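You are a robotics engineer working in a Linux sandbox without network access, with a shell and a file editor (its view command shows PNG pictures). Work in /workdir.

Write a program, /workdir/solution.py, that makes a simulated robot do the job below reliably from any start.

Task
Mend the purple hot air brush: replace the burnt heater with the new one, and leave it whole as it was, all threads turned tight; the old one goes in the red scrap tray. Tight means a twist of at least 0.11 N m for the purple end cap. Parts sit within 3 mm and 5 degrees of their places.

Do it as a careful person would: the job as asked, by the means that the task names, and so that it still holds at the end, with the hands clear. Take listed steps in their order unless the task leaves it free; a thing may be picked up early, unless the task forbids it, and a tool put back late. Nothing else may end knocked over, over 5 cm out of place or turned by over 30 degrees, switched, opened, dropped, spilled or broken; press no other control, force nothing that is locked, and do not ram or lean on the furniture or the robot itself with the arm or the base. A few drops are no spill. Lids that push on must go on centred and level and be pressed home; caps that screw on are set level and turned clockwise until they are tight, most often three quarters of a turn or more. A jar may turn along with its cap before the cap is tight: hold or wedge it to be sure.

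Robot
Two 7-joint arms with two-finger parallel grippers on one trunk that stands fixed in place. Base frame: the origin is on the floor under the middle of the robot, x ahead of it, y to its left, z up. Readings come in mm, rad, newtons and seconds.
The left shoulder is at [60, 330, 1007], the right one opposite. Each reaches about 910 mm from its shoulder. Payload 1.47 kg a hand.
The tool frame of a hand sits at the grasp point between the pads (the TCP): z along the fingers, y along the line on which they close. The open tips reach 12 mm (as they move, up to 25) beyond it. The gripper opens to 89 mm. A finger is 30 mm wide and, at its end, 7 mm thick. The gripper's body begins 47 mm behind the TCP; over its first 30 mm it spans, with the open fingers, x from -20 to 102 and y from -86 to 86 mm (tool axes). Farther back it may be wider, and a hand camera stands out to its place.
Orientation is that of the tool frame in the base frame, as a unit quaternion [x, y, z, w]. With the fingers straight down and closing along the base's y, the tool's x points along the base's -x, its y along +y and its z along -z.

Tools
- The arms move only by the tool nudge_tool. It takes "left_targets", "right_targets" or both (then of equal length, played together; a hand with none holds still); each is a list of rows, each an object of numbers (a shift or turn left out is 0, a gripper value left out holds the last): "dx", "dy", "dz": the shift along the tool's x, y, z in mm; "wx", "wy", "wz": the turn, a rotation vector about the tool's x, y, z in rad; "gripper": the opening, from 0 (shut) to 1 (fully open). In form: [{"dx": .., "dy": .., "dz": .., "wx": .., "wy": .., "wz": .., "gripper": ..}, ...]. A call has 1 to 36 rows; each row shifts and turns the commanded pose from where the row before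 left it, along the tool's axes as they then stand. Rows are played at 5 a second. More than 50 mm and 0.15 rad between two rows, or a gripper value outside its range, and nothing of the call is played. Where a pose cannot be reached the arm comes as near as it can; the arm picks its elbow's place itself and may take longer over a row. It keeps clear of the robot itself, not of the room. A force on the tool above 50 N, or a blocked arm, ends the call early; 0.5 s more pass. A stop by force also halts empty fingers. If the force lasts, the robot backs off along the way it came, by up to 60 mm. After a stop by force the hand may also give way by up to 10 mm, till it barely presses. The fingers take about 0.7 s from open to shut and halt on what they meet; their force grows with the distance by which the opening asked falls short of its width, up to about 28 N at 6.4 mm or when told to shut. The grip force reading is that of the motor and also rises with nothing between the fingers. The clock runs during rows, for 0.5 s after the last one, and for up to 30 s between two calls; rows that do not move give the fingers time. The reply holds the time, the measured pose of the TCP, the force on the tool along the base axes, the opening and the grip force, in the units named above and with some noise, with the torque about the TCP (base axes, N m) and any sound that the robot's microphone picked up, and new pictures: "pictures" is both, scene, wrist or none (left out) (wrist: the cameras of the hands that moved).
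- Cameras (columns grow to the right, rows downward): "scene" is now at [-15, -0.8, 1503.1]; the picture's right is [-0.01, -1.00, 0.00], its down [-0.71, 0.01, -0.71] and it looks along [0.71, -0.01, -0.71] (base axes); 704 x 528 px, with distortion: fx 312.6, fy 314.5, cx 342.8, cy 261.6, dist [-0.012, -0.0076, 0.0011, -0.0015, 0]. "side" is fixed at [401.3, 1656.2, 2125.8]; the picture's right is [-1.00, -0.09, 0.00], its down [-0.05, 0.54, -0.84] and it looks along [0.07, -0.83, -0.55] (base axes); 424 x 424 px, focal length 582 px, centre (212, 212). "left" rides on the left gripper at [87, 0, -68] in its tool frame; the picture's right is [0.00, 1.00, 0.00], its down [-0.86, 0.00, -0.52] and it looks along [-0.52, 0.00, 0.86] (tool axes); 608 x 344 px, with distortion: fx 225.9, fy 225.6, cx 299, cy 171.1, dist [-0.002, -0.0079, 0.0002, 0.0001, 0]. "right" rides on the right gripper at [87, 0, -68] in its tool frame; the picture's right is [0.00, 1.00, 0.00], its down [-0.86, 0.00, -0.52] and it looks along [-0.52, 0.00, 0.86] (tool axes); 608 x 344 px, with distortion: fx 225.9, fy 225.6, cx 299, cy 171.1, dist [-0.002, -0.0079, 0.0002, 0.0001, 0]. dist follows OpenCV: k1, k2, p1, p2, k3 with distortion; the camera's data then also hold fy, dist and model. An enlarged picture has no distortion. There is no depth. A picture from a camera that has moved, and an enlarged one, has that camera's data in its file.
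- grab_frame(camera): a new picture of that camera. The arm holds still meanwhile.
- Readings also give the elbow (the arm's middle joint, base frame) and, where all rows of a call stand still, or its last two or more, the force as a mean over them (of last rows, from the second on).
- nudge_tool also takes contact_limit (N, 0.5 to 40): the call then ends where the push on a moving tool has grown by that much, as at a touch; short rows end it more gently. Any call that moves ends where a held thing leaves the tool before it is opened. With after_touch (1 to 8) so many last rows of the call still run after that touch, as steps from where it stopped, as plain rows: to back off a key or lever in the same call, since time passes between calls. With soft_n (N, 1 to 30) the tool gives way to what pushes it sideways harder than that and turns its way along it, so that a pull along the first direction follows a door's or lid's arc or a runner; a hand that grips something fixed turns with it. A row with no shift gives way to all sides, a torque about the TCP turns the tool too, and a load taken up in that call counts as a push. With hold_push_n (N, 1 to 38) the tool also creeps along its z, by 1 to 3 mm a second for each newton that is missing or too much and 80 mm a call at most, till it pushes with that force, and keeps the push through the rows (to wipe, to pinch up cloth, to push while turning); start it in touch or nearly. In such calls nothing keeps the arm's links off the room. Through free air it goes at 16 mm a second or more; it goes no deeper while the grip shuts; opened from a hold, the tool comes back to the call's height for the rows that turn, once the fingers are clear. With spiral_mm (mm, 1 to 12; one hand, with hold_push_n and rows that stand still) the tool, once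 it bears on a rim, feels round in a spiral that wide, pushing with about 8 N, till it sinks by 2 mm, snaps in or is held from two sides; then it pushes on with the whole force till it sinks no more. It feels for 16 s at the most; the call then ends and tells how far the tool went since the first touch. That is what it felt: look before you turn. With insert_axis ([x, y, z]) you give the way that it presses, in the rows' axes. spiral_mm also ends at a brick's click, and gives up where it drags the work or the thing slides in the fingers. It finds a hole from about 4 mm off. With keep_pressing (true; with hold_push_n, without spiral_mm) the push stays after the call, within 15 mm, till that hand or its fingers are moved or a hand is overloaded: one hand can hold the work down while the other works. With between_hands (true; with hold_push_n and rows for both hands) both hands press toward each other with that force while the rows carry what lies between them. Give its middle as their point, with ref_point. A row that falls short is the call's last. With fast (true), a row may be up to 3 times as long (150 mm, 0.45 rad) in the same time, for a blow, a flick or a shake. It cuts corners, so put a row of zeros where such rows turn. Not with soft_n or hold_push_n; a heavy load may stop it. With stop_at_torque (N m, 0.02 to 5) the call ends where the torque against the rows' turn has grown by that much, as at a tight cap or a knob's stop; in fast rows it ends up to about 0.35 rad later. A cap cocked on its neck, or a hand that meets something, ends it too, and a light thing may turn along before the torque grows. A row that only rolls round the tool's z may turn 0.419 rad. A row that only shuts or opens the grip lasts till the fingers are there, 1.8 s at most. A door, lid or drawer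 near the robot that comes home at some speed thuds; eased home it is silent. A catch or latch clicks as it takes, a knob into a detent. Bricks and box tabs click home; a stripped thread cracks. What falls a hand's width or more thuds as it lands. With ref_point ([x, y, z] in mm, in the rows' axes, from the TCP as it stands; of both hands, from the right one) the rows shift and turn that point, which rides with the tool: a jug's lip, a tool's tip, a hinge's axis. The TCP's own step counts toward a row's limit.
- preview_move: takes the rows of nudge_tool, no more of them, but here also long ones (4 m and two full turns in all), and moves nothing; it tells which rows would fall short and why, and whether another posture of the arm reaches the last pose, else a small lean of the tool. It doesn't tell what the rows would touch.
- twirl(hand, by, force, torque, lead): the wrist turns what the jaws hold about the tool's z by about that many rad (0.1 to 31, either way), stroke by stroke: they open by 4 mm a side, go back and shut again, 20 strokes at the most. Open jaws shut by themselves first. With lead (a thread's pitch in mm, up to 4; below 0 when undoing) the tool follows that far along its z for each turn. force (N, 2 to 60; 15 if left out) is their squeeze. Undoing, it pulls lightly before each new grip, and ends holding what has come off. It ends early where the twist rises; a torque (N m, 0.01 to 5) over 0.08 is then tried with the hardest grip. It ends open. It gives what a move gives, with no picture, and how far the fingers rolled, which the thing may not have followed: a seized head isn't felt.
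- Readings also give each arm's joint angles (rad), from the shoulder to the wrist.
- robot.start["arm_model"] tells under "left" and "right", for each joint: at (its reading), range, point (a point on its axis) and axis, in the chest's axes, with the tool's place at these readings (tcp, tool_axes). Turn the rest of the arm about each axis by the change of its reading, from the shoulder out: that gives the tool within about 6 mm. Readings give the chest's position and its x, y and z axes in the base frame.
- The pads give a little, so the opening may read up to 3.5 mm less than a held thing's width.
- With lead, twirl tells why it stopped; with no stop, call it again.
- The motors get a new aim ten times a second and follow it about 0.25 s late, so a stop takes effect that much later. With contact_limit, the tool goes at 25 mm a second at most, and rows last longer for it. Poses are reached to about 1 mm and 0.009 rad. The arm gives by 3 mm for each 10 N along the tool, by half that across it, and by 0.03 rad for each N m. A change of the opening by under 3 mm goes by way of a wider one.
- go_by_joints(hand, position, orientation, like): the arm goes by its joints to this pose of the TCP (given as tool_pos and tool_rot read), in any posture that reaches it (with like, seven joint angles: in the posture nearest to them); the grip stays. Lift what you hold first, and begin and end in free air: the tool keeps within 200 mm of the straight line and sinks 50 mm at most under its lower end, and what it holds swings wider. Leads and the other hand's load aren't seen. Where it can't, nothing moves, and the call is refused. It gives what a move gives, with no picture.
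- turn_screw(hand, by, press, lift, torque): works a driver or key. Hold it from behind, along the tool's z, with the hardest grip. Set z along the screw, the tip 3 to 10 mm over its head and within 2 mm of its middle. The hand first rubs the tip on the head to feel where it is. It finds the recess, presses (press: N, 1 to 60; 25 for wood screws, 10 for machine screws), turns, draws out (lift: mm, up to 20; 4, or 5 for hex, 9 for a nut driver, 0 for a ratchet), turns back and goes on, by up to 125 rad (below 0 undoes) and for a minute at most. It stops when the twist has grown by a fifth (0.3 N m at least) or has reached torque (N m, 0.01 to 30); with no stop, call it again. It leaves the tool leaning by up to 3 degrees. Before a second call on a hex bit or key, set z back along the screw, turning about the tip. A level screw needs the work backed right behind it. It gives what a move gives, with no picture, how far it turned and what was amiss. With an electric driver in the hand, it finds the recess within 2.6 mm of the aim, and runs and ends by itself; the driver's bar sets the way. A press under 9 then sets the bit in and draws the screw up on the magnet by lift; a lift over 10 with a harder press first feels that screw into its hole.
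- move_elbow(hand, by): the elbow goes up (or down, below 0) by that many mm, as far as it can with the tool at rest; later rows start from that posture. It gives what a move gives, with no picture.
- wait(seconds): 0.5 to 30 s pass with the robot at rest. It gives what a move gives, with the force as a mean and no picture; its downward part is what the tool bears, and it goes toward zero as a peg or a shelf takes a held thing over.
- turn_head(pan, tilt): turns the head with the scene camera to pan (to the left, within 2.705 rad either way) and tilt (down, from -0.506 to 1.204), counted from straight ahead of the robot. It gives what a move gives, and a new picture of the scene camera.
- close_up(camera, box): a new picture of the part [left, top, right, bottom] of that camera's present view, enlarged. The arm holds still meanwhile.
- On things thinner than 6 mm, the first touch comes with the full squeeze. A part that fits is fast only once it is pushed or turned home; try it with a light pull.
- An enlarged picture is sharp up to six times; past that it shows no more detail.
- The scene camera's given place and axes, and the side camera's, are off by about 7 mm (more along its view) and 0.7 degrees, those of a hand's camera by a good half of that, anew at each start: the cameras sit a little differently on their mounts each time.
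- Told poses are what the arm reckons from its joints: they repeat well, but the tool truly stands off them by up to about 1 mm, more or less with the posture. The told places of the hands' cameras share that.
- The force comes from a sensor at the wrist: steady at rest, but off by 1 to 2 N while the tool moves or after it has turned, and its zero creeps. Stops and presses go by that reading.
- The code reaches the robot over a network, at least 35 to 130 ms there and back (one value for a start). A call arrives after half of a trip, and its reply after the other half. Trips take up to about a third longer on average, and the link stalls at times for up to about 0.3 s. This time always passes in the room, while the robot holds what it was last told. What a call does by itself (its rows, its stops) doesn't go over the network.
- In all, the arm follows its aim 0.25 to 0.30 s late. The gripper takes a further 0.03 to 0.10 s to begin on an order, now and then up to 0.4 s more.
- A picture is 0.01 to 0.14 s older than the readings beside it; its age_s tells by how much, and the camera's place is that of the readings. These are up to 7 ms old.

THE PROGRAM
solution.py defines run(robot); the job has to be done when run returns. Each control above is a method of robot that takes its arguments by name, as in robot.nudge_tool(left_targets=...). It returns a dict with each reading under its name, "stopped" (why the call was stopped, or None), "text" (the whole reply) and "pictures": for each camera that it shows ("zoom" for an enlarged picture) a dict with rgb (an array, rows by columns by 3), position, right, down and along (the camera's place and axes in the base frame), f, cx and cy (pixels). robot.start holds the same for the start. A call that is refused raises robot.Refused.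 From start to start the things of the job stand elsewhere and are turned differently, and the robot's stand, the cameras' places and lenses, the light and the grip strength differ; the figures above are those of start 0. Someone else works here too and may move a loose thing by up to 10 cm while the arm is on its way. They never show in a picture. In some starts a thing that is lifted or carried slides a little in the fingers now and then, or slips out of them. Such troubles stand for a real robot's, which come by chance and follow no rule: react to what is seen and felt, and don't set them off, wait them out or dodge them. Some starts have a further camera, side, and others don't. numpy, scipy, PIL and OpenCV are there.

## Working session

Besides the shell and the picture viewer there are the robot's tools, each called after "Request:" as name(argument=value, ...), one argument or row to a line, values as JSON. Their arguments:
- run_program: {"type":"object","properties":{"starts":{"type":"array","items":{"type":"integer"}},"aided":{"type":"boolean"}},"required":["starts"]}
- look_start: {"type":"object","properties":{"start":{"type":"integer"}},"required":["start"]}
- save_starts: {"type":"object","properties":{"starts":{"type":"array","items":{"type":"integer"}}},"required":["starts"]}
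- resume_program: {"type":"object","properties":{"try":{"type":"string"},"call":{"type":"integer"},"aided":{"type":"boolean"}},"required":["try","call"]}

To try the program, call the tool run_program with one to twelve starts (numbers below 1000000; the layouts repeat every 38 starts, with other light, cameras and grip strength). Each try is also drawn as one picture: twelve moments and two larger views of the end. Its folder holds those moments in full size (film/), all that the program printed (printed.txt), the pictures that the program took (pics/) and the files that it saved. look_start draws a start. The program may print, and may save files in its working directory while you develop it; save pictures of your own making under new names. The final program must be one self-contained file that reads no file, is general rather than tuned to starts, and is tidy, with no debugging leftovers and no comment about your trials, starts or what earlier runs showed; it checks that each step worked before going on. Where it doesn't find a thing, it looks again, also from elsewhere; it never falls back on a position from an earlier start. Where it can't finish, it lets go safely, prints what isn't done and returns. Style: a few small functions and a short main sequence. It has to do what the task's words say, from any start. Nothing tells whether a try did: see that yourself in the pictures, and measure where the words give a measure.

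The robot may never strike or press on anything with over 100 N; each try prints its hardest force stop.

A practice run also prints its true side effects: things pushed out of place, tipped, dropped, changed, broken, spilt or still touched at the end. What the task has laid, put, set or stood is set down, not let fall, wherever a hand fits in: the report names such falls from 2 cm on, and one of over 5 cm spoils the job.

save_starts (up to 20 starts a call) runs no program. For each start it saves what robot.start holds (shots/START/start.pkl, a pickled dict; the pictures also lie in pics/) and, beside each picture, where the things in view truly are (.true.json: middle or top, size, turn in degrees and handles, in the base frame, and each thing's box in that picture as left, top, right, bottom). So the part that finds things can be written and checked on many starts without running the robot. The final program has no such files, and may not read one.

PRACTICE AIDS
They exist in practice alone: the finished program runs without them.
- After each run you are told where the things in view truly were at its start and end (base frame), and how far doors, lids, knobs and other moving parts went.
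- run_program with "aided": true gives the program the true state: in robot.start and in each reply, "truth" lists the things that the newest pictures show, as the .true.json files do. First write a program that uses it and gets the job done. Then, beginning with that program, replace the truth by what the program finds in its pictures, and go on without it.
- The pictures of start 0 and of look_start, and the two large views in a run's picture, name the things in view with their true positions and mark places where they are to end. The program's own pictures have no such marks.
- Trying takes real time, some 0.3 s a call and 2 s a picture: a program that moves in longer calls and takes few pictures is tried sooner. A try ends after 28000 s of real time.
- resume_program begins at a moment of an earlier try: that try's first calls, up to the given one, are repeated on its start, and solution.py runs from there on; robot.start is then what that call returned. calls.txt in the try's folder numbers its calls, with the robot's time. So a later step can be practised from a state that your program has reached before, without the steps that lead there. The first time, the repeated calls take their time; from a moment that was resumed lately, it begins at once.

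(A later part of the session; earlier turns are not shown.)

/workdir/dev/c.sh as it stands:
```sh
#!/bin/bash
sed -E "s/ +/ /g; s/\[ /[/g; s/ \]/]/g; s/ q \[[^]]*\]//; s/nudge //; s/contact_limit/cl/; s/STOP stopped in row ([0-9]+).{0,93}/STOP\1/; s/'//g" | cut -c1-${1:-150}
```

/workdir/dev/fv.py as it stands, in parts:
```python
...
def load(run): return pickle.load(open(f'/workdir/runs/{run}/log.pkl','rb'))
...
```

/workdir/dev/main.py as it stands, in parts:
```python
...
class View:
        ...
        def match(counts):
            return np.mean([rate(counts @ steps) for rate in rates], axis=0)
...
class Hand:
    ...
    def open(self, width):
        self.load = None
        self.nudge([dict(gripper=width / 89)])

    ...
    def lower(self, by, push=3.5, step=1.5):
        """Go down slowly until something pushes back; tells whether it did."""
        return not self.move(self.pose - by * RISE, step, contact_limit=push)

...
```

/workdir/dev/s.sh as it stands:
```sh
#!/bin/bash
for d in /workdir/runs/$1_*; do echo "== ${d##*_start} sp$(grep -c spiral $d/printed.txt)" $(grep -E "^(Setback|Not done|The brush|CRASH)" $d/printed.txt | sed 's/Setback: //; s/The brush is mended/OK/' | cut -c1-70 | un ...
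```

```bash
cd /workdir; dev/s.sh 025; grep -c leant runs/025_*/printed.txt | grep -v ":0"; grep -h -A30 CRASH runs/025_*/printed.txt | grep -B4 Error | cut -c1-200
```

```text
== 152 sp0 2 X.|8 the mica sleeve cannot be brought to its place in this grip.|Not done: put on the mica sleeve; put on the air diffuser; put on the |
== 153 sp0 X.|15 there is no room for the hand.|Not done: put on the new heater; put on the mica sleeve; put on the ai|
== 154 sp0 the bristle barrel slipped out of the fingers.|2 X.|3 no hand can get at the lying mica sleeve.|the mica sleeve does not lie where it seemed to.|no hand can get at the lying mica sleeve.|10 there is no room for the hand.|Not done: put on the mica sleeve; put on the air diffuser; put on the |
== 155 sp0 2 X.|15 the left hand fell short.|Not done: put on the mica sleeve; put on the air diffuser; put on the |
== 157 sp0 X.|7 no hand can get at the lying new heater.|Not done: put on the new heater; put on the mica sleeve; put on the ai|
== 159 sp0 X.|3 the fingers missed the new heater.|the left hand was stopped on its way.|3 the fingers missed the new heater.|Not done: put on the new heater; put on the mica sleeve; put on the ai|
== 161 sp4 2 X.|the mica sleeve cannot be brought to its place in this grip.|2 the mica sleeve is not on its seat.|X.|the fingers missed the bristle barrel.|6 the left hand was stopped on its way.|Not done: put on the bristle barrel; put on the end cap.|
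== 163 sp0 3 X.|2 the bristle barrel is not where it should be.|no hand can get at the lying bristle barrel.|the bristle barrel is not where it should be.|3 no hand can get at the bristle barrel.|Not done: put on the bristle barrel; put on the end cap.|
== 164 sp0 X.|7 no hand can get at the lying new heater.|Not done: put on the new heater; put on the mica sleeve; put on the ai|
== 165 sp3 2 X.|2 the mica sleeve did not meet its seat.|2 the mica sleeve is not on its seat.|X.|4 no hand can get at the lying bristle barrel.|3 no hand can get at the bristle barrel.|Not done: put on the bristle barrel; put on the end cap.|
== 167 sp0 X.|there is no room for the hand.|6 the new heater is nowhere in sight.|Not done: put on the new heater; put on the mica sleeve; put on the ai|
== 168 sp0 2 X.|7 the left hand fell short.|Not done: put on the mica sleeve; put on the air diffuser; put on the |
```

```bash
cd /workdir; f(){ echo == $1; grep -m$2 -B$3 -A$4 -E "^Setback: [^X]" runs/025_start$1/printed.txt | grep -v "^ f.*k4.*s 0\.[01]" | tail -$5| sed -E "s/ +/ /g; s/\[ /[/g; s/ \]/]/g; s/nudge //; s/contact_limit/cl/" | cut -c1-190; }; f 152 1 45 3 48; f 155 1 8 6 15; f 168 1 8 6 15; f 153 1 8 2 11
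```

```text
== 152
 f78 mica sleeve l[91] k2 [646.5 222.3 762.] d [-1.8 -0.6 0.] lean 0.0 s 0.13 
 f79 mica sleeve l[92] k2 [511.6 187.4 762.] d [3.3 0.5 0.] lean 0.0 s 0.21 err [6.6 -15.6 25.] tilt 90 yaw -157.0
 m[644.6] l n1 [449. 238.8 1060.5 -3.3 35.1] F [0.8 0.3 -0.2] Tz -0.05 w 79.9 q [-0. -0.7 0.3 2.6 0.1 0.6 0.1] 
 m[646.3] l n5 [389. 89.5 1059.3 3.5 34.8] F [0.9 0.4 -0.1] Tz -0.03 w 79.9 q [-0.1 -0.8 0.7 2.5 0.1 0.8 0.6] 
 f80 mica sleeve l[94] k2 [639.6 197.6 762.] d [-0.7 -1.3 0.] lean 0.0 s 0.12 
 f81 mica sleeve l[95] k2 [626.8 88.2 762.] d [0.5 1.3 0.] lean 0.0 s 0.32 
 f82 mica sleeve l[96] k2 [646.6 89.2 762.] d [6.3 0.3 0.] lean 0.0 s 0.30 
 f83 mica sleeve l[97] k2 [399.8 -153.4 762.] d [-0.5 -0.3 0.] lean 0.0 s 0.12 
 f84 mica sleeve l[97] k2 [399.6 -163.9 750.] d [-0. -2.5 0.] lean 0.0 s 0.12 
 m[648.5] l n1 [389.1 89.6 1059.4 3.4 34.8] F [0.6 0.3 -0.1] Tz -0.05 w 79.9 q [-0.1 -0.8 0.7 2.5 0.1 0.8 0.6] 
 m[652.0] l n14 [569.6 88.3 1051.8 -85.4 -0.1] F [0.1 -0.1 0.1] Tz 0.0 w 79.9 q [0.2 0.3 0.3 1.4 -0.1 1.4 -1.] 
 m[656.3] l n18 [569.3 88.7 1052. 34.7 -0.1] F [0.3 0. 0.1] Tz 0.0 w 79.9 q [0.4 0.3 0.1 1.4 -0. 1.4 1.1] 
 f85 rod's thread l[98, 99] k3 [569.5 89.1 979.3] d [-0.2 0.1 -2.4] lean 0.0 s 0.50 
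 f86 mica sleeve l[98, 99] k3 [573.6 86.8 883.6] d [4.1 -2.2 -5.7] lean 0.0 s 0.13 
S[656.3] search ['mica sleeve']
 m[657.5] l n1 [569.3 88.8 1052.3 34.6 0.] F [0.2 0.1 -0.2] Tz 0.0 w 79.9 q [0.4 0.3 0.1 1.4 -0. 1.4 1.1] 
 m[659.8] l n8 [449.3 -31.3 1059.2 -2.7 35.1] F [0.8 0.2 -0.5] Tz -0.04 w 79.9 q [0.6 -0.1 0.3 2.1 -0.6 0.8 1.2] 
 f87 mica sleeve l[101] k4 [519.6 165.7 773.9] d [-0.7 -1.2 -0.1] lean 0.6 s 0.63 err [0. -2.3 -1.1] tilt 90 yaw -157.0
 f88 mica sleeve l[101] k4 [490.4 235.6 774.3] d [-1.4 -1.8 0.3] lean 0.5 s 0.59 err [-0.1 -2.5 -0.7] tilt 90 yaw -157.0
 f89 mica sleeve l[102] k4 [490.5 236.1 773.5] d [2.2 1.2 -0.5] lean 3.5 s 0.59 err [0. -2. -1.5] tilt 90 yaw -157.0
 f90 mica sleeve l[102] k4 [519.5 165.7 773.9] d [-2.1 -0.9 -0.1] lean 3.5 s 0.64 err [-0. -2.2 -1.1] tilt 90 yaw -157.0
 f91 mica sleeve l[103] k4 [490.5 236. 773.8] d [-5.8 -2.9 -0.2] lean 4.6 s 0.61 err [0.1 -2.1 -1.2] tilt 90 yaw -157.0
 f92 mica sleeve l[103] k4 [519.7 166.1 773.2] d [-0.1 -0.5 -0.8] lean 4.5 s 0.65 err [0.2 -1.8 -1.8] tilt 90 yaw -157.0
 f93 mica sleeve l[104] k4 [381.6 -167.7 757.5] d [17.3 3.4 -16.5] lean 10.2 s 0.34 
 f94 mica sleeve l[104] k4 [350.8 -98.1 763.1] d [4.8 -0.7 -10.9] lean 6.9 s 0.21 
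S[659.8] stand_up ['mica sleeve']
 m[691.9] l n13 [320.5 428.7 1120.3 -0.3 10.1] F [0.1 0.2 -0.1] Tz 0.0 w 79.9 q [0.5 -1. -0.5 2.3 -0.4 1.6 0.1] 
 m[694.2] l go_by n0 [319.5 430.2 1120. 0.2 10.] F [-0.2 0.5 -0.2] Tz -0.01 w 79.9 q [-0.1 -0.8 -0.2 2.3 -0.1 1.5 -0.3] 
 m[695.1] l n1 {'cl': 15} [320.6 430.1 1119.7 -0.3 10.] F [0.2 -0.2 -0.1] Tz 0.01 w 79.9 q [-0.1 -0.8 -0.2 2.3 -0.1 1.5 -0.3] 
 r free_spot (array([631.5, 193.1, 762.]), [675.0, -130.0, 766.0])
 r free_spot (array([531.5, -146.9, 762.]), [675.0, -130.0, 766.0])
 m[696.2] l n1 [320.5 430.1 1119.8 -0.3 10.] F [0.3 0. -0.1] Tz 0.0 w 79.9 q [-0.1 -0.8 -0.2 2.3 -0.1 1.5 -0.3] 
 m[699.1] l n11 [505.3 201.2 894.3 -76.5 9.9] F [0.1 0.3 -0.3] Tz 0.0 w 79.9 q [0.4 0. -0.2 2.3 0.2 0.8 -1.3] 
 m[703.5] l n18 [504.9 201.3 894.5 43.7 10.1] F [0.4 0.4 0.1] Tz -0.01 w 79.9 q [0.4 0. -0.1 2.3 -0.2 0.8 1.3] 
 f95 mica sleeve l[107, 108] k4 [520.3 166.9 774.8] d [0.6 0.7 1.6] lean 0.1 s 0.66 err [0.8 -1. -0.2] tilt 90 yaw -157.0
 f96 mica sleeve l[107, 108] k4 [491.3 237.1 774.7] d [0.7 0.8 1.5] lean 0.1 s 0.64 err [0.8 -1. -0.3] tilt 90 yaw -157.0
 m[705.9] l n1 [505.1 201.4 894.6 43.6 10.1] F [0. 0.4 -0.1] Tz -0.01 w 40.1 q [0.4 0. -0.1 2.3 -0.2 0.8 1.3] 
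 m[711.0] l n15 [482.4 195.9 919.7 -53.4 41.4] F [0.1 0. -0.3] Tz -0.01 w 40.1 q [1.3 -0.6 -1.2 2.7 -0.1 0.2 -0.8] 
 m[712.4] l n3 [500.6 214.3 889.7 -67.4 54.9] F [-0.2 0. 0.1] Tz 0.01 w 40.1 q [1.5 -1. -1.6 2.6 -0.2 0.3 -1.3] 
 m[717.8] l n24 {'cl': 6} [500.3 215.9 796.4 -67.2 54.8] F [-0.2 0.4 0.2] Tz 0.0 w 40.1 q [1.7 -1.1 -1.9 2.6 -0.2 0.1 -1.4] 
 m[720.1] l n9 {'cl': 3.5} [499.9 215.4 789.3 -67.2 54.8] F [0.5 -0.3 0.6] Tz -0.05 w 40.1 q [1.7 -1.1 -2. 2.6 -0.3 0.1 -1.4] STOP stopped in row 8 (left hand): the force on the tool changed
 m[720.9] l n1 [499.9 215.8 791.5 -67.3 54.7] F [0.4 -0.3 0.1] Tz -0.04 w 40.1 q [1.7 -1.1 -2. 2.6 -0.2 0.1 -1.4] 
 m[722.0] l n1 [500.4 215.9 791.8 -67.6 54.9] F [0.4 -0.2 -0.2] Tz -0.03 w 24.1 q [1.7 -1.1 -2. 2.6 -0.3 0.1 -1.4] 
S[722.0] set_down []
Setback: the mica sleeve cannot be brought to its place in this grip.
 m[724.6] l n10 {'cl': 6} [500.3 216. 800.4 -67.6 54.9] F [-0.1 0. -0.2] Tz 0.01 w 24.1 q [1.7 -1.1 -1.9 2.6 -0.2 0.1 -1.4] 
 m[725.5] l n1 {'cl': 6} [500.4 215.9 800.4 -67.6 54.9] F [0.2 0. -0.1] Tz -0.02 w 24.1 q [1.7 -1.1 -1.9 2.6 -0.2 0.1 -1.4] 
 r lift True
== 155
 m[725.8] l n17 {'cl': 3.5} [555.4 142.9 814.6 -27. 70.3] F [0.5 -0.3 0.8] Tz 0.0 w 24.5 q [0.9 1. -0.7 2.5 -0.2 -1.5 0.6] STOP stopped in row 7 (left hand): the force on the tool changed by
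 m[726.9] l n1 [555.4 142.9 814.5 -27. 70.3] F [0.3 -0.3 0.4] Tz 0.02 w 40.3 q [0.9 1. -0.7 2.5 -0.2 -1.5 0.6] 
 m[728.7] l n6 [554.8 143.1 888.7 -27.8 70.] F [-0.1 -0.2 0.3] Tz 0.04 w 40.3 q [1.1 0.7 -0.9 2.6 -0.3 -1.3 0.6] 
 f100 mica sleeve l[109] k2 [570. 134.6 762.] d [0.1 -0.7 0.] lean 0.0 s 0.68 err [-1. -0.4 0.] tilt 0 yaw 94.0
 m[730.1] l n1 [554.8 143.1 889.3 -27.8 70.1] F [-0.1 -0.2 0.6] Tz 0.03 w 80.5 q [1.1 0.7 -0.9 2.6 -0.3 -1.3 0.6] 
 m[733.9] l n7 [562.3 77.7 1003.9 -70.7 48.1] F [-0.3 0. 0.5] Tz 0.03 w 80.5 q [0.8 0.6 -1. 1.7 -1.7 -1.3 1.3] 
 m[735.4] l n8 [586.2 61.2 1022.8 -77.6 28.] F [0.3 0. -0.6] Tz -0.01 w 80.5 q [0.5 1. -1. 0.6 -1.9 -1.6 1.9] 
 m[736.2] l n5 [585.9 61. 1024.7 -77.7 27.6] F [0.5 -0.1 0.2] Tz -0.03 w 80.5 q [0.5 1.1 -1. 0.4 -1.8 -1.6 2.] 
Setback: the left hand fell short.
 m[739.6] l n12 [321.1 431. 1119.9 -0.3 10.2] F [0.3 -0.3 0.9] Tz 0.03 w 80.5 q [1.5 0.5 -2.4 1.9 -2.7 -1.5 2.2] 
 m[740.6] l n1 {'cl': 15} [321.1 430.7 1120.2 0.1 10.1] F [0.1 0. 0.] Tz 0.01 w 80.5 q [1.5 0.5 -2.4 1.9 -2.7 -1.5 2.2] 
S[740.6] put_on ['mica sleeve']
 m[741.4] l n1 [321.1 430.6 1120.1 0.1 10.1] F [0. 0.1 0.] Tz 0.0 w 80.5 q [1.5 0.5 -2.4 1.9 -2.7 -1.5 2.2] 
 m[744.6] l n13 [521.8 167.1 1072.4 -59.1 3.3] F [-0.1 -0.4 0.5] Tz 0.0 w 80.5 q [0.3 0.7 -0.1 0.8 -3.1 -1.7 2.4] 
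 m[745.4] l n5 [521.8 166.9 1072.1 -59.1 3.3] F [0.1 -0.1 0.4] Tz 0.0 w 80.5 q [0.3 0.7 -0.1 0.8 -3.1 -1.7 2.4] 
== 168
 m[666.9] l n1 [563.5 192.4 813.1 7.5 70.] F [0.1 0. -0.2] Tz 0.0 w 40.3 q [-1.2 -1.7 1.9 2.3 2.9 0.3 -1.1] 
 m[668.7] l n6 [563.4 192. 887.7 7.7 69.8] F [-0.2 -0.3 -0.2] Tz 0.02 w 40.3 q [-1.2 -1.5 1.8 2.3 2.7 0.3 -1.1] 
 f98 mica sleeve l[104] k2 [580.6 194.7 762.] d [-1.2 -0.1 0.] lean 0.0 s 0.68 err [-0.4 -0.3 0.] tilt 180 yaw 67.0
 m[670.1] l n1 [563.4 192. 887.7 7.8 69.8] F [-0.2 -0.1 -0.4] Tz 0.0 w 80.6 q [-1.2 -1.5 1.8 2.3 2.7 0.3 -1.1] 
 m[672.3] l n8 [563.9 192.3 995.4 7.9 69.8] F [0. -0.1 -0.3] Tz 0.0 w 80.6 q [-1.1 -1.2 1.6 2.4 2.4 0.2 -1.1] 
 m[677.5] l n7 [527.7 154.2 1023.3 -2.5 28.4] F [0.3 0.6 -0.2] Tz -0.04 w 80.6 q [-2.2 -0.2 2.6 1.6 3.1 -0.9 -2.7] 
 m[678.7] l n13 [525.5 143.5 1027.1 -15.7 24.1] F [0. 0.7 -0.3] Tz -0.04 w 80.6 q [-2.6 -0.2 3. 1.5 3.1 -0.9 -3.] 
 m[680.3] l n11 [524.4 143.4 1028. -16.6 23.9] F [0.3 0.7 -0.4] Tz -0.04 w 80.6 q [-2.6 -0.2 3. 1.5 3.1 -1. -3.] 
Setback: the left hand fell short.
 m[681.3] l n1 [523.2 141.3 1030.2 -16.4 24.5] F [0.4 0.7 -0.2] Tz -0.04 w 80.6 q [-2.6 -0.2 3. 1.6 3.1 -0.9 -3.] 
 m[682.1] l n1 [523.3 141.3 1030.4 -16.5 24.6] F [0.4 0.5 -0.2] Tz -0.03 w 80.6 q [-2.6 -0.2 3. 1.6 3.1 -0.9 -3.] 
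 m[683.0] l n10 [513.1 153.9 1034.3 -15.9 24.1] F [0.3 0.6 -0.2] Tz -0.04 w 80.6 q [-2.6 -0.2 3. 1.6 3.1 -0.9 -3.] 
 m[683.8] l n9 [503.5 165.4 1038.3 -15.5 23.5] F [0.4 0.7 -0.3] Tz -0.03 w 80.6 q [-2.6 -0.1 3. 1.6 3.1 -1. -3.] 
Setback: the left hand fell short.
 m[684.6] l n9 [497.2 173.1 1041. -15. 23.2] F [0.5 0.6 0.3] Tz -0.04 w 80.6 q [-2.6 -0.1 3. 1.7 3.1 -1. -3.] 
== 153
 f40 new heater l[51] k2 [755. 297.1 862.] d [0.3 -0.8 -0.] lean 0.0 s 0.45 err [-0. 0.1 0.] tilt 1 yaw 161.0
 f41 new heater l[51] k4 [754.9 297.4 858.8] d [0.1 -0.5 -3.2] lean 1.4 s 0.47 err [-1. 0.8 -3.2] tilt 1 yaw 161.0
 m[405.6] l n1 [753.4 299.2 933.7 -23.9 20.3] F [0.3 -0.1 -0.2] Tz 0.01 w 18.3 q [0.1 0.6 -0.1 1.5 0.3 0.8 -0.6] 
 m[410.5] l n21 {'cl': 5} [753.9 299.4 851.5 -23.9 20.4] F [0.1 -0.3 -0.3] Tz 0.01 w 18.3 q [0.1 0.7 -0.1 1.5 0.3 0.6 -0.6] 
 m[412.5] l n6 [752.4 299.6 850.8 3.5 -5.5] F [0.5 -0.5 -0.6] Tz -0.02 w 18.3 q [0.1 1.3 -0.2 0.3 0.2 1.6 0.1] 
 m[413.9] l n1 [752.6 299.6 851.3 3.5 -5.5] F [0.5 -0.5 0.2] Tz -0.01 w 88.3 q [0.1 1.3 -0.2 0.3 0.2 1.6 0.1] 
 m[415.5] l n3 [751.4 299.7 861.1 3.5 -5.4] F [0.8 -0.5 -0.2] Tz -0.01 w 88.3 q [0.1 1.2 -0.1 0.5 0.1 1.6 0.1] 
Setback: X.
Setback: there is no room for the hand.
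Setback: there is no room for the hand.
Setback: there is no room for the hand.
```

```bash
cd /workdir; f(){ echo == $1; grep -m$2 -B$3 -A$4 -E "^Setback: $6" runs/025_start$1/printed.txt | grep -v "^ f.*k4.*s 0\.[01]" | tail -$5| dev/c.sh 170; }; f 159 1 12 0 13 "the fing";  f 161 1 12 0 13 "the fing"; f 161 1 26 0 27 "the mica sleeve is not on"; f 163 1 14 0 15 "the bristle barrel is not"
```

```text
== 159
 m[459.3] l n6 [533.1 -22.9 897. -96.8 10.] F [0.2 0. 0.7] Tz -0.01 w 80.0 
 m[460.0] l n1 [532.3 -21.1 894.8 -96.4 10.1] F [-0.1 -0.1 0.5] Tz 0.0 w 80.0 
 m[464.3] l n18 [532.7 -20.7 895.6 23.5 9.8] F [0.1 0.2 0.2] Tz 0.0 w 80.0 
 f62 new heater l[70, 71] k4 [520.8 15. 774.] d [-1.1 0.4 -1.5] lean 0.3 s 0.61 err [0.6 -0.4 -1.1] tilt 93 yaw 14.0
 f63 new heater l[70, 71] k4 [542.9 -55.7 772.2] d [-0.1 2.6 -3.3] lean 2.5 s 0.25 err [-0.3 1.3 -2.8] tilt 93 yaw 14.0
 m[466.9] l n1 [532.4 -20.8 895.5 23.3 9.8] F [0. 0.1 0.1] Tz 0.0 w 35.2 
 m[470.5] l n15 [534.9 -34.3 893.7 -73.3 -19.9] F [-0.3 0.1 0.4] Tz -0.01 w 35.2 
 m[476.1] l n25 {cl: 6} [534.5 -34.1 797. -73.1 -19.9] F [-0.1 0.1 -0.1] Tz 0.0 w 35.2 
 m[478.1] l n9 {cl: 3.5} [534.2 -34. 790.1 -73.3 -19.9] F [-0.1 0.1 0.8] Tz 0.0 w 35.2 STOP8i 
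 m[478.9] l n1 [534.2 -33.8 792. -73.1 -19.9] F [0.1 -0.1 0.3] Tz 0.01 w 35.2 
 m[484.5] l n1 [538. -32.8 793. -73.2 -19.9] F [4.7 0.5 -0.3] Tz 0.05 w 23.2 
 m[485.9] l n1 [538.1 -32.8 793. -73.1 -20.] F [-0.1 0. 0.4] Tz -0.01 w 34.4 
Setback: the fingers missed the new heater.
== 161
 m[1114.9] l n18 [500.6 447.2 895.3 75.3 10.] F [-0.1 -0.3 -0.1] Tz 0.0 w 80.0 
 f156 bristle barrel l[164, 165] k4 [565.7 458.5 788.2] d [16. 5.8 6.5] lean 4.4 s 0.28 err [-140.3 88.3 1.2] tilt 90 yaw 42.0
 f157 bristle barrel l[164, 165] k4 [465.7 458.1 788.2] d [15.7 13.4 6.5] lean 4.4 s 0.28 err [-140.3 88.3 1.2] tilt 90 yaw 42.0
 m[1117.2] l n1 [500.7 447.4 895.4 75.1 10.] F [0. -0.4 0.] Tz 0.0 w 62.8 
 m[1121.5] l n10 [504.9 502.6 897. 10.3 14.4] F [-0.2 -0.2 -0.2] Tz 0.01 w 62.8 
 m[1123.5] l n7 [494.4 513.5 907. -10.7 52.8] F [0.5 0.2 -0.5] Tz -0.02 w 62.8 
 m[1124.9] l n2 [490.3 457.9 886.1 0.1 55.] F [0.3 0.1 -0.1] Tz -0.02 w 62.8 
 m[1129.9] l n22 {cl: 6} [491.2 457.5 799.8 0.2 54.9] F [0.1 0.1 0.1] Tz -0.01 w 62.8 
 m[1132.4] l n9 {cl: 3.5} [491.1 458.1 787.1 0.2 55.] F [0.1 0.2 -0.4] Tz -0.02 w 62.8 
 m[1133.2] l n1 [490.8 458.1 790. 0.2 54.9] F [0.2 0.3 0.] Tz -0.04 w 62.8 
 m[1134.4] l n1 [491.3 459.4 790.4 1.1 55.1] F [0.4 2.8 2.3] Tz 0.45 w 6.0 
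 m[1135.7] l n1 [491.1 458.2 789.8 0.6 55.1] F [-0.1 0.2 -0.1] Tz -0.03 w 62.8 
Setback: the fingers missed the bristle barrel.
== 161
 f109 mica sleeve l[120] k4 [568.1 140.2 1006.9] d [0.1 -1.2 -0.1] lean 0.8 s 0.45 err [-1.4 -0.6 -0.1] tilt 179 yaw 51.0
 m[778.6] l n1 [567.2 140.1 1079.4 -20.5 19.9] F [0.2 0.2 -0.3] Tz -0.01 w 24.8 
 m[780.0] l n4 {cl: 5} [567.3 140.1 1066.3 -20.5 19.9] F [0. -0.1 0.2] Tz 0.02 w 24.8 
 m[781.9] l n36 {cl: 4} [567.5 140.2 1059.8 -20.5 19.9] F [-0.2 0.2 0.8] Tz -0.01 w 24.8 STOP6i 
 f110 mica sleeve l[121] k2 [567.8 139.5 987.8] d [-0.1 -0.7 -0.] lean 0.0 s 0.43 err [-1.2 -0.6 -0.2] tilt 179 yaw 51.0
 f111 mica sleeve l[121] k4 [567.9 139.7 985.5] d [0. -0.4 -2.3] lean 1.7 s 0.38 err [-2.1 0. -2.5] tilt 179 yaw 51.0
 m[783.8] l n36 {cl: 8} [567.9 140.2 1059.7 -20.3 20.3] F [0.1 0.4 0.4] Tz -0.02 w 24.8 STOP5i 
 f112 mica sleeve l[122] k2 [568.7 138.9 987.7] d [-0. -0.4 0.] lean 0.0 s 0.47 err [-0.4 0.2 -0.3] tilt 180 yaw 51.0
 f113 mica sleeve l[122] k4 [568.5 138.9 987.5] d [-0.2 -0.4 -0.2] lean 0.0 s 0.47 err [-0.6 0.3 -0.5] tilt 180 yaw 51.0
 m[784.9] l n1 [567.8 140.4 1061.6 -20.5 20.1] F [0. 0. -0.4] Tz 0.0 w 24.8 
 m[792.2] l n3 {hold_push_n: 8, spiral_mm: 5} [565. 137. 1027.8 -20.4 20.3] F [0.1 0. 0.8] Tz 0.0 w 24.8 STOP3h [the left tool went since the first touch: [-2.9, -3.6, -3
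 m[793.0] l n1 [565.1 137. 1027.9 -20.5 20.3] F [-0.2 -0.1 0.9] Tz 0.01 w 24.8 
 m[794.6] l n36 {cl: 8} [565.5 136.8 1027.8 -20.4 20.7] F [-0.1 0.2 0.4] Tz 0.0 w 24.8 STOP5i 
 f114 mica sleeve l[123] k2 [567.6 135.3 955.8] d [0.7 -0.6 0.] lean 0.0 s 0.40 err [0.2 -0.3 -0.2] tilt 179 yaw 51.0
 f115 mica sleeve l[123] k4 [580.8 131.1 962.1] d [13.9 -4.8 6.2] lean 8.3 s 0.35 err [8.3 -2.6 5.6] tilt 179 yaw 51.0
 m[795.7] l n1 [565.7 136.8 1030. -20.7 20.4] F [0. 0.1 -0.6] Tz -0.02 w 24.8 
 m[805.1] l n3 {hold_push_n: 8, spiral_mm: 5} [563.1 132.7 956.3 -20.4 20.3] F [0.2 -0.2 0.1] Tz 0.01 w 24.8 STOP3h [the left tool went since the first touch: [-3.0, -3.8
 m[805.9] l n1 [563.1 132.7 956.3 -20.4 20.3] F [-0.1 -0.2 0.1] Tz 0.01 w 24.8 
 m[807.5] l n9 {cl: 8} [563.3 132.4 956.2 -20.3 20.4] F [-0.3 0.3 0.6] Tz -0.01 w 24.8 STOP5i 
 m[808.5] l n1 [563.3 132.4 956.1 -20.3 20.3] F [-0.1 0.1 0.2] Tz -0.01 w 40.0 
 m[810.3] l n6 [563.4 133. 1034.6 -20.3 20.4] F [0.2 0.4 -0.1] Tz -0.03 w 40.0 
 m[811.6] l n1 [563.4 133. 1034.6 -20.3 20.4] F [0.1 0.2 0.2] Tz -0.02 w 80.0 
 m[814.2] l n10 [567.4 139.8 1050.2 -80.5 -0.] F [0.1 -0.1 0.2] Tz 0.0 w 80.0 
 m[818.7] l n18 [567.7 140.1 1049.9 39.6 -0.] F [0.1 0.1 0.3] Tz 0.0 w 80.0 
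 f116 rods thread l[124, 125] k3 [564.1 133.6 976.7] d [-3.8 -6.4 -3.5] lean 0.0 s 0.27 
 f117 mica sleeve l[124, 125] k3 [564.7 130.8 884.7] d [-3.1 -9.1 -3.5] lean 0.0 s 0.56 err [-0.3 -1.2 -0.3] tilt 179 yaw 51.0
Setback: the mica sleeve is not on its seat.
== 163
 f126 bristle barrel l[138] k2 [729.4 189. 762.] d [-6. -0.5 0.] lean 0.0 s 0.31 err [-11.6 -158. 25.] tilt 90 yaw -62.0
 f127 bristle barrel l[139] k2 [710. 331.6 762.] d [2.7 6.1 0.] lean 0.0 s 0.23 err [-31. -15.4 25.] tilt 90 yaw -62.0
 f128 bristle barrel l[140] k2 [752.5 187.6 762.] d [-0.9 -1.9 0.] lean 0.0 s 0.19 err [11.5 -159.4 25.] tilt 90 yaw -62.0
 f129 bristle barrel l[141] k2 [716.6 294.1 762.] d [-0.8 0.7 0.] lean 0.0 s 0.17 err [-24.4 -52.9 25.] tilt 90 yaw -62.0
 m[914.1] l n1 [488.8 189.9 1060.2 1.7 35.2] F [0.1 0.2 0.] Tz 0.0 w 79.5 
 m[917.1] l n12 [669.5 190.6 1052.3 -73. 0.2] F [-0.4 -0.2 0.] Tz 0.0 w 79.5 
 m[921.5] l n18 [669.3 190.1 1051.1 47.2 0.1] F [-0.3 -0.5 -0.2] Tz 0.0 w 79.5 
 f130 rods thread l[142, 143] k3 [669.1 189.3 979.5] d [0. -0.3 -1.8] lean 0.0 s 0.54 
 r choose_grasp (left, array([729.4, 189. , 859. , -148. , 0.]))
 m[922.8] l n1 [669.2 190.4 1051.3 47.2 0.1] F [-0.1 0.1 -0.1] Tz 0.0 w 62.4 
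 m[927.6] l n16 [687.9 236.7 1032.2 -65. -0.] F [-0.1 -0.2 -0.1] Tz 0.0 w 62.4 
 m[929.6] l n6 [715.2 238. 956.6 -106.3 -0.2] F [-0.2 0.2 -0.2] Tz 0.01 w 62.4 
 m[931.5] l n6 [729.7 188.9 933.8 -148.1 0.2] F [0.2 0. 0.1] Tz 0.01 w 62.4 
 f131 bristle barrel l[144] k2 [723.7 188.9 762.] d [-5.7 -0.1 0.] lean 0.0 s 0.08 err [-17.3 -158.1 25.] tilt 90 yaw -62.0
Setback: the bristle barrel is not where it should be.
```

```bash
cd /workdir; cat > dev/t13.py <<'EOF'
import re,glob,sys,numpy as np,collections
T=collections.defaultdict(list);F=collections.defaultdict(list)
for f in sorted(glob.glob('/workdir/runs/%s_*/printed.txt'%sys.argv[1])):
    ins=False; best={}
    for l in open(f):
        if l.startswith('S['): ins=' search ' in l
        if l.startswith(' r ') or "rod's" in l: ins=False
        if l.startswith('  m[') or not ins:
            for (k,t),v in best.items(): (T if t else F)[k].append(v)
            best={}
        m=re.match(r" f\d+ (.+?) [lr]\[(\d+)\] k(\d) \[(.*?)\] d .* s ([\d.]+) (?:err \[(.*?)\] tilt (\d+))?",l)
        if m and ins:
            true=bool(m[6]) and np.linalg.norm(np.array(m[6].split(),float))<6 and (m[3]=='4')==(45<int(m[7])<135)
            key=((m[1],m[3]),true); best[key]=max(best.get(key,0),float(m[5]))
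for k in sorted(set(T)|set(F)): print(k,'true',len(T[k]),np.sort(T[k])[:6],np.median(T[k]),'false',len(F[k]),np.sort(F[k])[-6:])
EOF
python3 dev/t13.py '02[1-5]'
```

```text
('air diffuser', '2') true 11 [0.46 0.55 0.55 0.55 0.56 0.59] 0.59 false 38 [0.28 0.32 0.33 0.34 0.34 0.34]
('bristle barrel', '2') true 13 [0.32 0.4  0.42 0.42 0.42 0.44] 0.45 false 66 [0.3  0.3  0.31 0.32 0.33 0.4 ]
('bristle barrel', '4') true 0 [] nan false 12 [0.4  0.46 0.49 0.49 0.49 0.5 ]
('burnt heater', '2') true 12 [0.56 0.6  0.6  0.62 0.63 0.63] 0.63 false 12 [0.48 0.48 0.49 0.5  0.5  0.5 ]
('end cap', '2') true 13 [0.39 0.42 0.44 0.45 0.45 0.46] 0.47 false 31 [0.21 0.22 0.32 0.34 0.44 0.46]
('mica sleeve', '2') true 10 [0.55 0.61 0.61 0.62 0.62 0.64] 0.63 false 79 [0.36 0.36 0.37 0.37 0.37 0.62]
('mica sleeve', '4') true 6 [0.64 0.65 0.65 0.65 0.66 0.67] 0.65 false 7 [0.38 0.53 0.57 0.57 0.57 0.57]
('new heater', '2') true 59 [0.53 0.54 0.54 0.55 0.55 0.57] 0.65 false 149 [0.52 0.53 0.53 0.53 0.56 0.6 ]
('new heater', '4') true 28 [0.43 0.45 0.45 0.46 0.47 0.47] 0.55 false 52 [0.51 0.51 0.52 0.52 0.52 0.57]
numpy/_core/fromnumeric.py:3860: RuntimeWarning: Mean of empty slice.
  return _methods._mean(a, axis=axis, dtype=dtype,
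numpy/_core/_methods.py:144: RuntimeWarning: invalid value encountered in scalar divide
  ret = ret.dtype.type(ret / rcount)
```

```bash
cd /workdir; cat > dev/t13.py <<'EOF'
import re,glob,sys,numpy as np,collections
TH={'end cap':.22,'bristle barrel':.19}
for f in sorted(glob.glob('/workdir/runs/%s_*/printed.txt'%sys.argv[1])):
    ins=False; cur=[]
    for l in open(f):
        if l.startswith('S['): ins=' search ' in l
        if l.startswith(' r ') or "rod's" in l: ins=False
        if (l.startswith('  m[') or not ins) and cur:
            s,true,k,name,line=max(cur); th=1.45*TH.get(name,.26)
            if k=='2' and ((not true and s>th-.04) or (true and s<th+.12)): print(f.split('/')[3],'TRUE ' if true else 'FALSE',re.sub(' +',' ',line.strip())[:130])
            cur=[]
        m=re.match(r" f\d+ (.+?) [lr]\[(\d+)\] k(\d) \[(.*?)\] d .* s ([\d.]+) (?:err \[(.*?)\] tilt (\d+))?",l)
        if m and ins:
            true=bool(m[6]) and np.linalg.norm(np.array(m[6].split(),float))<8
            cur.append((float(m[5]),true,m[3],m[1],l))
EOF
python3 dev/t13.py '02[1-5]' | sort -k2,2 -k4,4
```

```text
023_start115 FALSE f129 air diffuser l[118] k2 [738.6 268.4 750. ] d [3.9 0.9 0. ] lean 0.0 s 0.34
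023_start118 FALSE f133 air diffuser l[120] k2 [740.8 269. 750. ] d [0.2 1.3 0. ] lean 0.0 s 0.34
023_start125 FALSE f133 air diffuser l[120] k2 [789.6 318.7 750. ] d [ 1.4 -2.1 0. ] lean 0.0 s 0.34
023_start114 FALSE f164 bristle barrel l[148] k2 [592.1 139.2 750. ] d [-1.8 3.2 0. ] lean 0.0 s 0.24 err [ 23.1 53.2 -131. ] tilt 1 yaw -85.0
023_start114 FALSE f172 bristle barrel l[153] k2 [614.8 39.3 750. ] d [-3.9 5.7 0. ] lean 0.0 s 0.24 err [ 45.8 -46.7 -131. ] tilt 1 yaw -85.0
023_start114 FALSE f180 bristle barrel l[158] k2 [628.3 101.5 750. ] d [3.4 2.9 0. ] lean 0.0 s 0.26 err [ 59.3 15.5 -131. ] tilt 1 yaw -85.0
023_start115 FALSE f154 bristle barrel l[140] k2 [639.6 181.6 762. ] d [-1.1 -0.6 0. ] lean 0.0 s 0.26 err [ 18.6 42.6 -118. ] tilt 0 yaw -90.0
023_start115 FALSE f166 bristle barrel l[147] k2 [667.4 91.4 762. ] d [-3.3 5.2 0. ] lean 0.0 s 0.24 err [ 46.4 -47.6 -118. ] tilt 0 yaw -90.0
023_start115 FALSE f169 bristle barrel l[149] k2 [679.3 153.1 750. ] d [1.8 0.4 0. ] lean 0.0 s 0.26 err [ 58.3 14.1 -130. ] tilt 0 yaw -90.0
023_start116 FALSE f171 bristle barrel l[149] k2 [640.7 25.9 750. ] d [-0.9 -1.7 0. ] lean 0.0 s 0.26 err [ 21.7 -66.1 -131. ] tilt 0 yaw -90.0
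023_start116 FALSE f177 bristle barrel l[153] k2 [675. 78.5 750. ] d [ 0.4 -1.8 0. ] lean 0.0 s 0.27 err [ 56. -13.5 -131. ] tilt 0 yaw -90.0
023_start118 FALSE f162 bristle barrel l[144] k2 [639.3 186.6 762. ] d [0.7 0.1 0. ] lean 0.0 s 0.25 err [ 18.3 46.6 -118. ] tilt 1 yaw -90.0
023_start118 FALSE f172 bristle barrel l[150] k2 [631.3 126.2 762. ] d [4.8 5.7 0. ] lean 0.0 s 0.24 err [ 10.3 -13.8 -118. ] tilt 1 yaw -90.0
023_start118 FALSE f181 bristle barrel l[155] k2 [679.5 120.7 750. ] d [ 0.2 -1. 0. ] lean 0.0 s 0.27 err [ 58.5 -19.3 -130. ] tilt 1 yaw -90.0
023_start119 FALSE f175 bristle barrel l[153] k2 [625.6 125.9 750. ] d [ 1.4 -1.2 0. ] lean 0.0 s 0.26 err [ 57.6 -16.1 -131. ] tilt 0 yaw -90.0
023_start121 FALSE f175 bristle barrel l[152] k2 [625.7 103.6 750. ] d [0.8 1. 0. ] lean 0.0 s 0.25 err [ 55.7 13.6 -130. ] tilt 0 yaw -90.0
023_start123 FALSE f180 bristle barrel l[155] k2 [614.1 126.8 762. ] d [-0.8 -0.8 0. ] lean 0.0 s 0.25 err [ 46.1 -15.2 -119. ] tilt 1 yaw -89.0
023_start125 FALSE f173 bristle barrel l[150] k2 [691.7 119.1 750. ] d [-0. -5.2 0. ] lean 0.0 s 0.24 err [ 23.7 -70.9 -130. ] tilt 0 yaw -90.0
023_start125 FALSE f177 bristle barrel l[153] k2 [725.3 172.5 750. ] d [ 2.5 -0.3 0. ] lean 0.0 s 0.26 err [ 57.3 -17.5 -130. ] tilt 0 yaw -90.0
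023_start127 FALSE f181 bristle barrel l[157] k2 [690.5 137.1 750. ] d [0.9 1. 0. ] lean 0.0 s 0.24 err [ 22.5 51.1 -132. ] tilt 1 yaw -82.0
023_start127 FALSE f188 bristle barrel l[162] k2 [710.2 46.3 762. ] d [ 0.3 -2.1 0. ] lean 0.0 s 0.24 err [ 42.2 -39.7 -120. ] tilt 1 yaw -82.0
023_start127 FALSE f197 bristle barrel l[167] k2 [727.2 101.8 750. ] d [2.5 2.9 0. ] lean 0.0 s 0.27 err [ 59.2 15.8 -132. ] tilt 1 yaw -82.0
023_start129 FALSE f149 bristle barrel l[137] k2 [693. 191.8 750. ] d [-0.3 0.2 0. ] lean 0.0 s 0.27 err [ 21. 52.8 -130. ] tilt 1 yaw -90.0
023_start129 FALSE f159 bristle barrel l[143] k2 [696.1 68.6 750. ] d [ 0.7 -4.2 0. ] lean 0.0 s 0.24 err [ 24.1 -70.4 -130. ] tilt 1 yaw -90.0
023_start129 FALSE f167 bristle barrel l[148] k2 [729.1 156.4 750. ] d [ 0.7 -0.1 0. ] lean 0.0 s 0.26 err [ 57.1 17.4 -130. ] tilt 1 yaw -90.0
023_start133 FALSE f164 bristle barrel l[147] k2 [665.7 153.2 762. ] d [2.2 2. 0. ] lean 0.0 s 0.26 err [ 47.7 15.2 -119. ] tilt 1 yaw -90.0
025_start163 FALSE f126 bristle barrel l[138] k2 [729.4 189. 762. ] d [-6. -0.5 0. ] lean 0.0 s 0.31 err [ -11.6 -158. 25. ] tilt 90 yaw -62.0
025_start163 FALSE f135 bristle barrel l[150] k2 [729.6 189.4 762. ] d [-5.8 -0.1 0. ] lean 0.0 s 0.30 err [ -11.4 -157.6 25. ] tilt 90 yaw -62.0
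025_start163 FALSE f156 bristle barrel l[177] k2 [729.7 189.2 762. ] d [-5.6 -0.2 0. ] lean 0.0 s 0.30 err [ -11.3 -157.8 25. ] tilt 90 yaw -62.0
025_start163 FALSE f163 bristle barrel l[188] k2 [729. 189.3 762. ] d [-8.4 -0.2 0. ] lean 0.0 s 0.30 err [ -12. -157.7 25. ] tilt 90 yaw -62.0
025_start165 FALSE f229 bristle barrel l[244] k2 [734.5 86.6 762. ] d [-5.5 1.4 0. ] lean 0.0 s 0.32 err [ 38.5 -105.4 25. ] tilt 90 yaw -70.0
025_start152 FALSE f73 mica sleeve l[85] k2 [614.8 149.6 762. ] d [2.5 0.7 0. ] lean 0.0 s 0.37
025_start154 FALSE f117 mica sleeve l[124] k2 [652.8 35.1 762. ] d [-0.7 -0.5 0. ] lean 0.0 s 0.34
025_start154 FALSE f123 mica sleeve l[130] k2 [689.6 93.5 762. ] d [2.1 1.8 0. ] lean 0.0 s 0.35
025_start154 FALSE f151 mica sleeve l[156] k2 [689.3 93.8 762. ] d [1.9 2.1 0. ] lean 0.0 s 0.36
025_start154 FALSE f178 mica sleeve l[182] k2 [693.5 92.7 762. ] d [6.1 1.1 0. ] lean 0.0 s 0.37
025_start154 FALSE f201 mica sleeve l[203] k2 [652.8 35.2 762. ] d [-0.7 -4.4 0. ] lean 0.0 s 0.34
025_start154 FALSE f208 mica sleeve l[209] k2 [693.4 93.6 762. ] d [ 5.9 -0. 0. ] lean 0.0 s 0.37
025_start154 FALSE f89 mica sleeve l[98] k2 [660.8 20.9 762. ] d [ 1.4 -6.7 0. ] lean 0.0 s 0.34
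025_start154 FALSE f95 mica sleeve l[104] k2 [689.9 93.7 762. ] d [2.4 2. 0. ] lean 0.0 s 0.35
025_start165 FALSE f64 mica sleeve l[75] k2 [704.5 139.1 762. ] d [ 0.5 -0.2 0. ] lean 0.0 s 0.34 err [ 65.5 -33.9 25. ] tilt 90 yaw -145.0
025_start165 FALSE f71 mica sleeve l[82] k2 [703. 13.7 762. ] d [-1. -1.6 0. ] lean 0.0 s 0.36
025_start168 FALSE f75 mica sleeve l[83] k2 [563.8 23.1 762. ] d [-0. 0.9 0. ] lean 0.0 s 0.35 err [76.8 13.1 25. ] tilt 90 yaw -71.0
021_start42 TRUE  f55 air diffuser l[67] k2 [668.2 268.5 762. ] d [ 0.2 -1.1 0. ] lean 0.0 s 0.46 err [-3.8 1.5 0.5] tilt 0 yaw -111.0
021_start51 TRUE  f68 bristle barrel l[82] k2 [707.9 272.6 762. ] d [2.5 4.4 0. ] lean 0.0 s 0.32 err [1.9 4.6 0. ] tilt 0 yaw -90.0
021_start76 TRUE  f76 end cap l[89] k2 [530.6 317.9 762. ] d [-1. -0.9 0. ] lean 0.0 s 0.42 err [1.6 0.9 0.5] tilt 0 yaw 44.0
023_start119 TRUE  f188 end cap l[167] k2 [601.6 280.7 762. ] d [ 0.3 -2.9 0. ] lean 0.0 s 0.39 err [-3.4 -3.3 0.5] tilt 0 yaw 52.0
```

```bash
cd /workdir; cat > dev/t14.py <<'EOF'
import re,glob,sys,numpy as np
for f in sorted(glob.glob('/workdir/runs/%s_*/printed.txt'%sys.argv[1])):
    rows=[];step=''
    for l in open(f):
        if l.startswith('S['): step=l.split('] ',1)[1].strip()
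        m=re.match(r"  m\[(.*?)\] (\w) .*?\[([^\]]*)\] F .* q \[(.*?)\]",l)
        if m: rows.append((np.array(m[4].split(),float),m[2],re.sub(' +',' ',m[3]),step))
    a=min(rows,key=lambda r:r[0][5]); print(f.split('/')[3],'minq6',*a,'max|q5|',max(abs(r[0][4]) for r in rows),'max|q3|',max(abs(r[0][2]) for r in rows))
EOF
python3 dev/t14.py '02[23]'; python3 - <<'EOF'
import pickle
s=pickle.load(open('/workdir/shots/0/start.pkl','rb'))
for k,v in s['arm_model']['left'].items(): print(k,v if not isinstance(v,list) or len(v)<4 else '\n'.join(map(str,v)))
EOF
```

```text
022_start48 minq6 [-0.5 -1.   1.8  2.7  0.4  0.   1.2] r 348.3 -8.5 834.6 0.4 54.9 stand_up ['new heater'] max|q5| 1.1 max|q3| 1.8
022_start53 minq6 [ 0.5  0.4 -0.1  2.1  0.   0.3  0.1] l 596.6 108. 834. -17.5 19.9 put_on ['new heater'] max|q5| 0.6 max|q3| 0.9
022_start79 minq6 [ 0.4  0.2 -0.   2.3  0.1  0.3 -0.2] l 567.6 136.6 843.5 -27.3 19.8 set_down [] max|q5| 0.9 max|q3| 1.2
022_start82 minq6 [ 0.4  0.1 -0.   2.4  0.2  0.2 -0.3] l 522.6 135.4 844.3 -29.5 20.3 set_down [] max|q5| 0.6 max|q3| 1.6
022_start84 minq6 [ 0.4  0.2 -0.   2.4  0.2  0.2 -0.3] l 524.6 134.1 833.1 -29.8 19.9 set_down [] max|q5| 0.4 max|q3| 1.6
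022_start86 minq6 [-0.5 -1.   1.8  2.7  0.4  0.   1.2] r 347.3 -9.2 835.1 -0. 55.1 stand_up ['new heater'] max|q5| 1.1 max|q3| 1.8
022_start87 minq6 [ 0.5  0.8  0.3  1.4 -0.6  0.1  0.5] r 669.7 190.8 950.7 40.7 50.3 scrap ['burnt heater'] max|q5| 0.8 max|q3| 0.8
022_start89 minq6 [ 0.6  0.3 -0.2  2.1  0.2  0.1 -0.1] l 663.4 91.8 959.7 -21.7 40.3 thread [] max|q5| 0.8 max|q3| 1.0
022_start90 minq6 [ 0.5  0.  -0.   2.6  0.2  0.2 -0.3] l 470.4 134.4 842.7 -32.4 20.2 set_down [] max|q5| 0.5 max|q3| 1.4
022_start92 minq6 [ 0.4 -0.  -0.1  2.6  0.2  0.2 -0.4] l 474.5 188. 841.2 -27.9 20.  set_down [] max|q5| 0.6 max|q3| 1.2
022_start93 minq6 [ 0.1 -0.   0.2  2.   0.   0.5 -0. ] l  626.4 149.6 1063.8 -17.7 34.8 survey [] max|q5| 0.6 max|q3| 1.1
022_start94 minq6 [ 0.2  0.2 -0.1  2.2  0.3  0.4 -0.6] l 602.3 267.7 866.5 -25.3 20.  set_down [] max|q5| 0.4 max|q3| 1.2
023_start114 minq6 [ 0.4  0.1 -0.1  2.5  0.2  0.2 -0.3] l 522.8 185.1 841.5 -25.5 19.7 set_down [] max|q5| 0.4 max|q3| 1.2
023_start115 minq6 [ 0.4  0.2 -0.2  2.3  0.3  0.3 -0.4] l 578.2 234.4 843.6 -18.5 20.1 set_down [] max|q5| 0.7 max|q3| 1.1
023_start116 minq6 [ 0.4  0.2 -0.1  2.3  0.2  0.3 -0.3] l 574.4 185.8 843.5 -23.2 19.7 set_down [] max|q5| 0.6 max|q3| 1.3
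023_start118 minq6 [ 0.4  0.6  0.3  1.7 -0.5  0.3  0.3] r 621.1 140.6 951.7 40. 40.  scrap ['burnt heater'] max|q5| 0.7 max|q3| 1.1
023_start119 minq6 [ 0.1 -0.2  0.2  2.2  0.1  0.4 -0.1] l  572.8 140. 1045.2 -20.6 35.3 survey [] max|q5| 0.6 max|q3| 1.0
023_start121 minq6 [ 0.4  0.1 -0.2  2.5  0.4  0.2 -0.6] l 522.8 248.9 834.2 -25.2 19.9 set_down [] max|q5| 0.5 max|q3| 1.2
023_start123 minq6 [ 0.4  0.1 -0.2  2.5  0.3  0.2 -0.4] l 520.5 235.3 842.3 -20.5 20.1 set_down [] max|q5| 0.8 max|q3| 1.0
023_start125 minq6 [ 0.5  0.8  0.2  1.4 -0.6  0.1  0.5] r 669.2 189.8 949.8 40.5 50.3 scrap ['burnt heater'] max|q5| 0.8 max|q3| 0.8
023_start126 minq6 [ 0.7  0.4 -0.1  2.1 -0.3  0.4  0.6] l 544.3 -0.5 835.7 -14.1 19.8 put_on ['new heater'] max|q5| 0.7 max|q3| 0.8
023_start127 minq6 [ 0.3  0.3  0.1  2.2  0.2 -0.2 -0.2] l 664.3 90.4 957.7 -22.6 50.4 thread [] max|q5| 0.8 max|q3| 1.0
023_start129 minq6 [ 0.5  0.4 -0.1  2.1 -0.   0.3  0.1] l 597.8 106.1 835.4 -17.2 20.1 put_on ['new heater'] max|q5| 0.6 max|q3| 0.8
023_start133 minq6 [ 0.4  0.5  0.3  1.7 -0.5  0.3  0.3] r 618.8 136.3 951.3 39.9 40.1 scrap ['burnt heater'] max|q5| 0.7 max|q3| 1.1
at 1.16448
-0.5229
-0.43738
1.7654
-0.22131
1.85022
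-2.42356
range [-3.05433, 3.05433]
[-2.02458, 2.05949]
[-3.05433, 3.05433]
[-0.05236, 3.15905]
[-3.05433, 3.05433]
[-1.65806, 3.10669]
[-3.05433, 3.05433]
point [60.0, 330.0, 0.0]
[60.0, 330.0, 0.0]
[2.2, 464.4, 253.8]
[38.9, 435.4, 277.6]
[282.4, 245.5, 444.9]
[282.4, 245.5, 444.9]
[339.6, 195.5, 348.0]
axis [0.0, 0.0, -1.0]
[0.9186, 0.3952, 0.0]
[0.1974, -0.4588, -0.8664]
[0.6872, 0.695, -0.2115]
[-0.7241, 0.6318, -0.2764]
[0.6576, 0.7534, -0.0006]
[-0.0001, 0.0009, 1.0]
slides False
False
False
False
False
False
False
tcp [339.7, 195.3, 198.2]
tool_axes [[-1.0, -0.0004, -0.0001], [-0.0004, 1.0, -0.0009], [0.0001, -0.0009, -1.0]]
```

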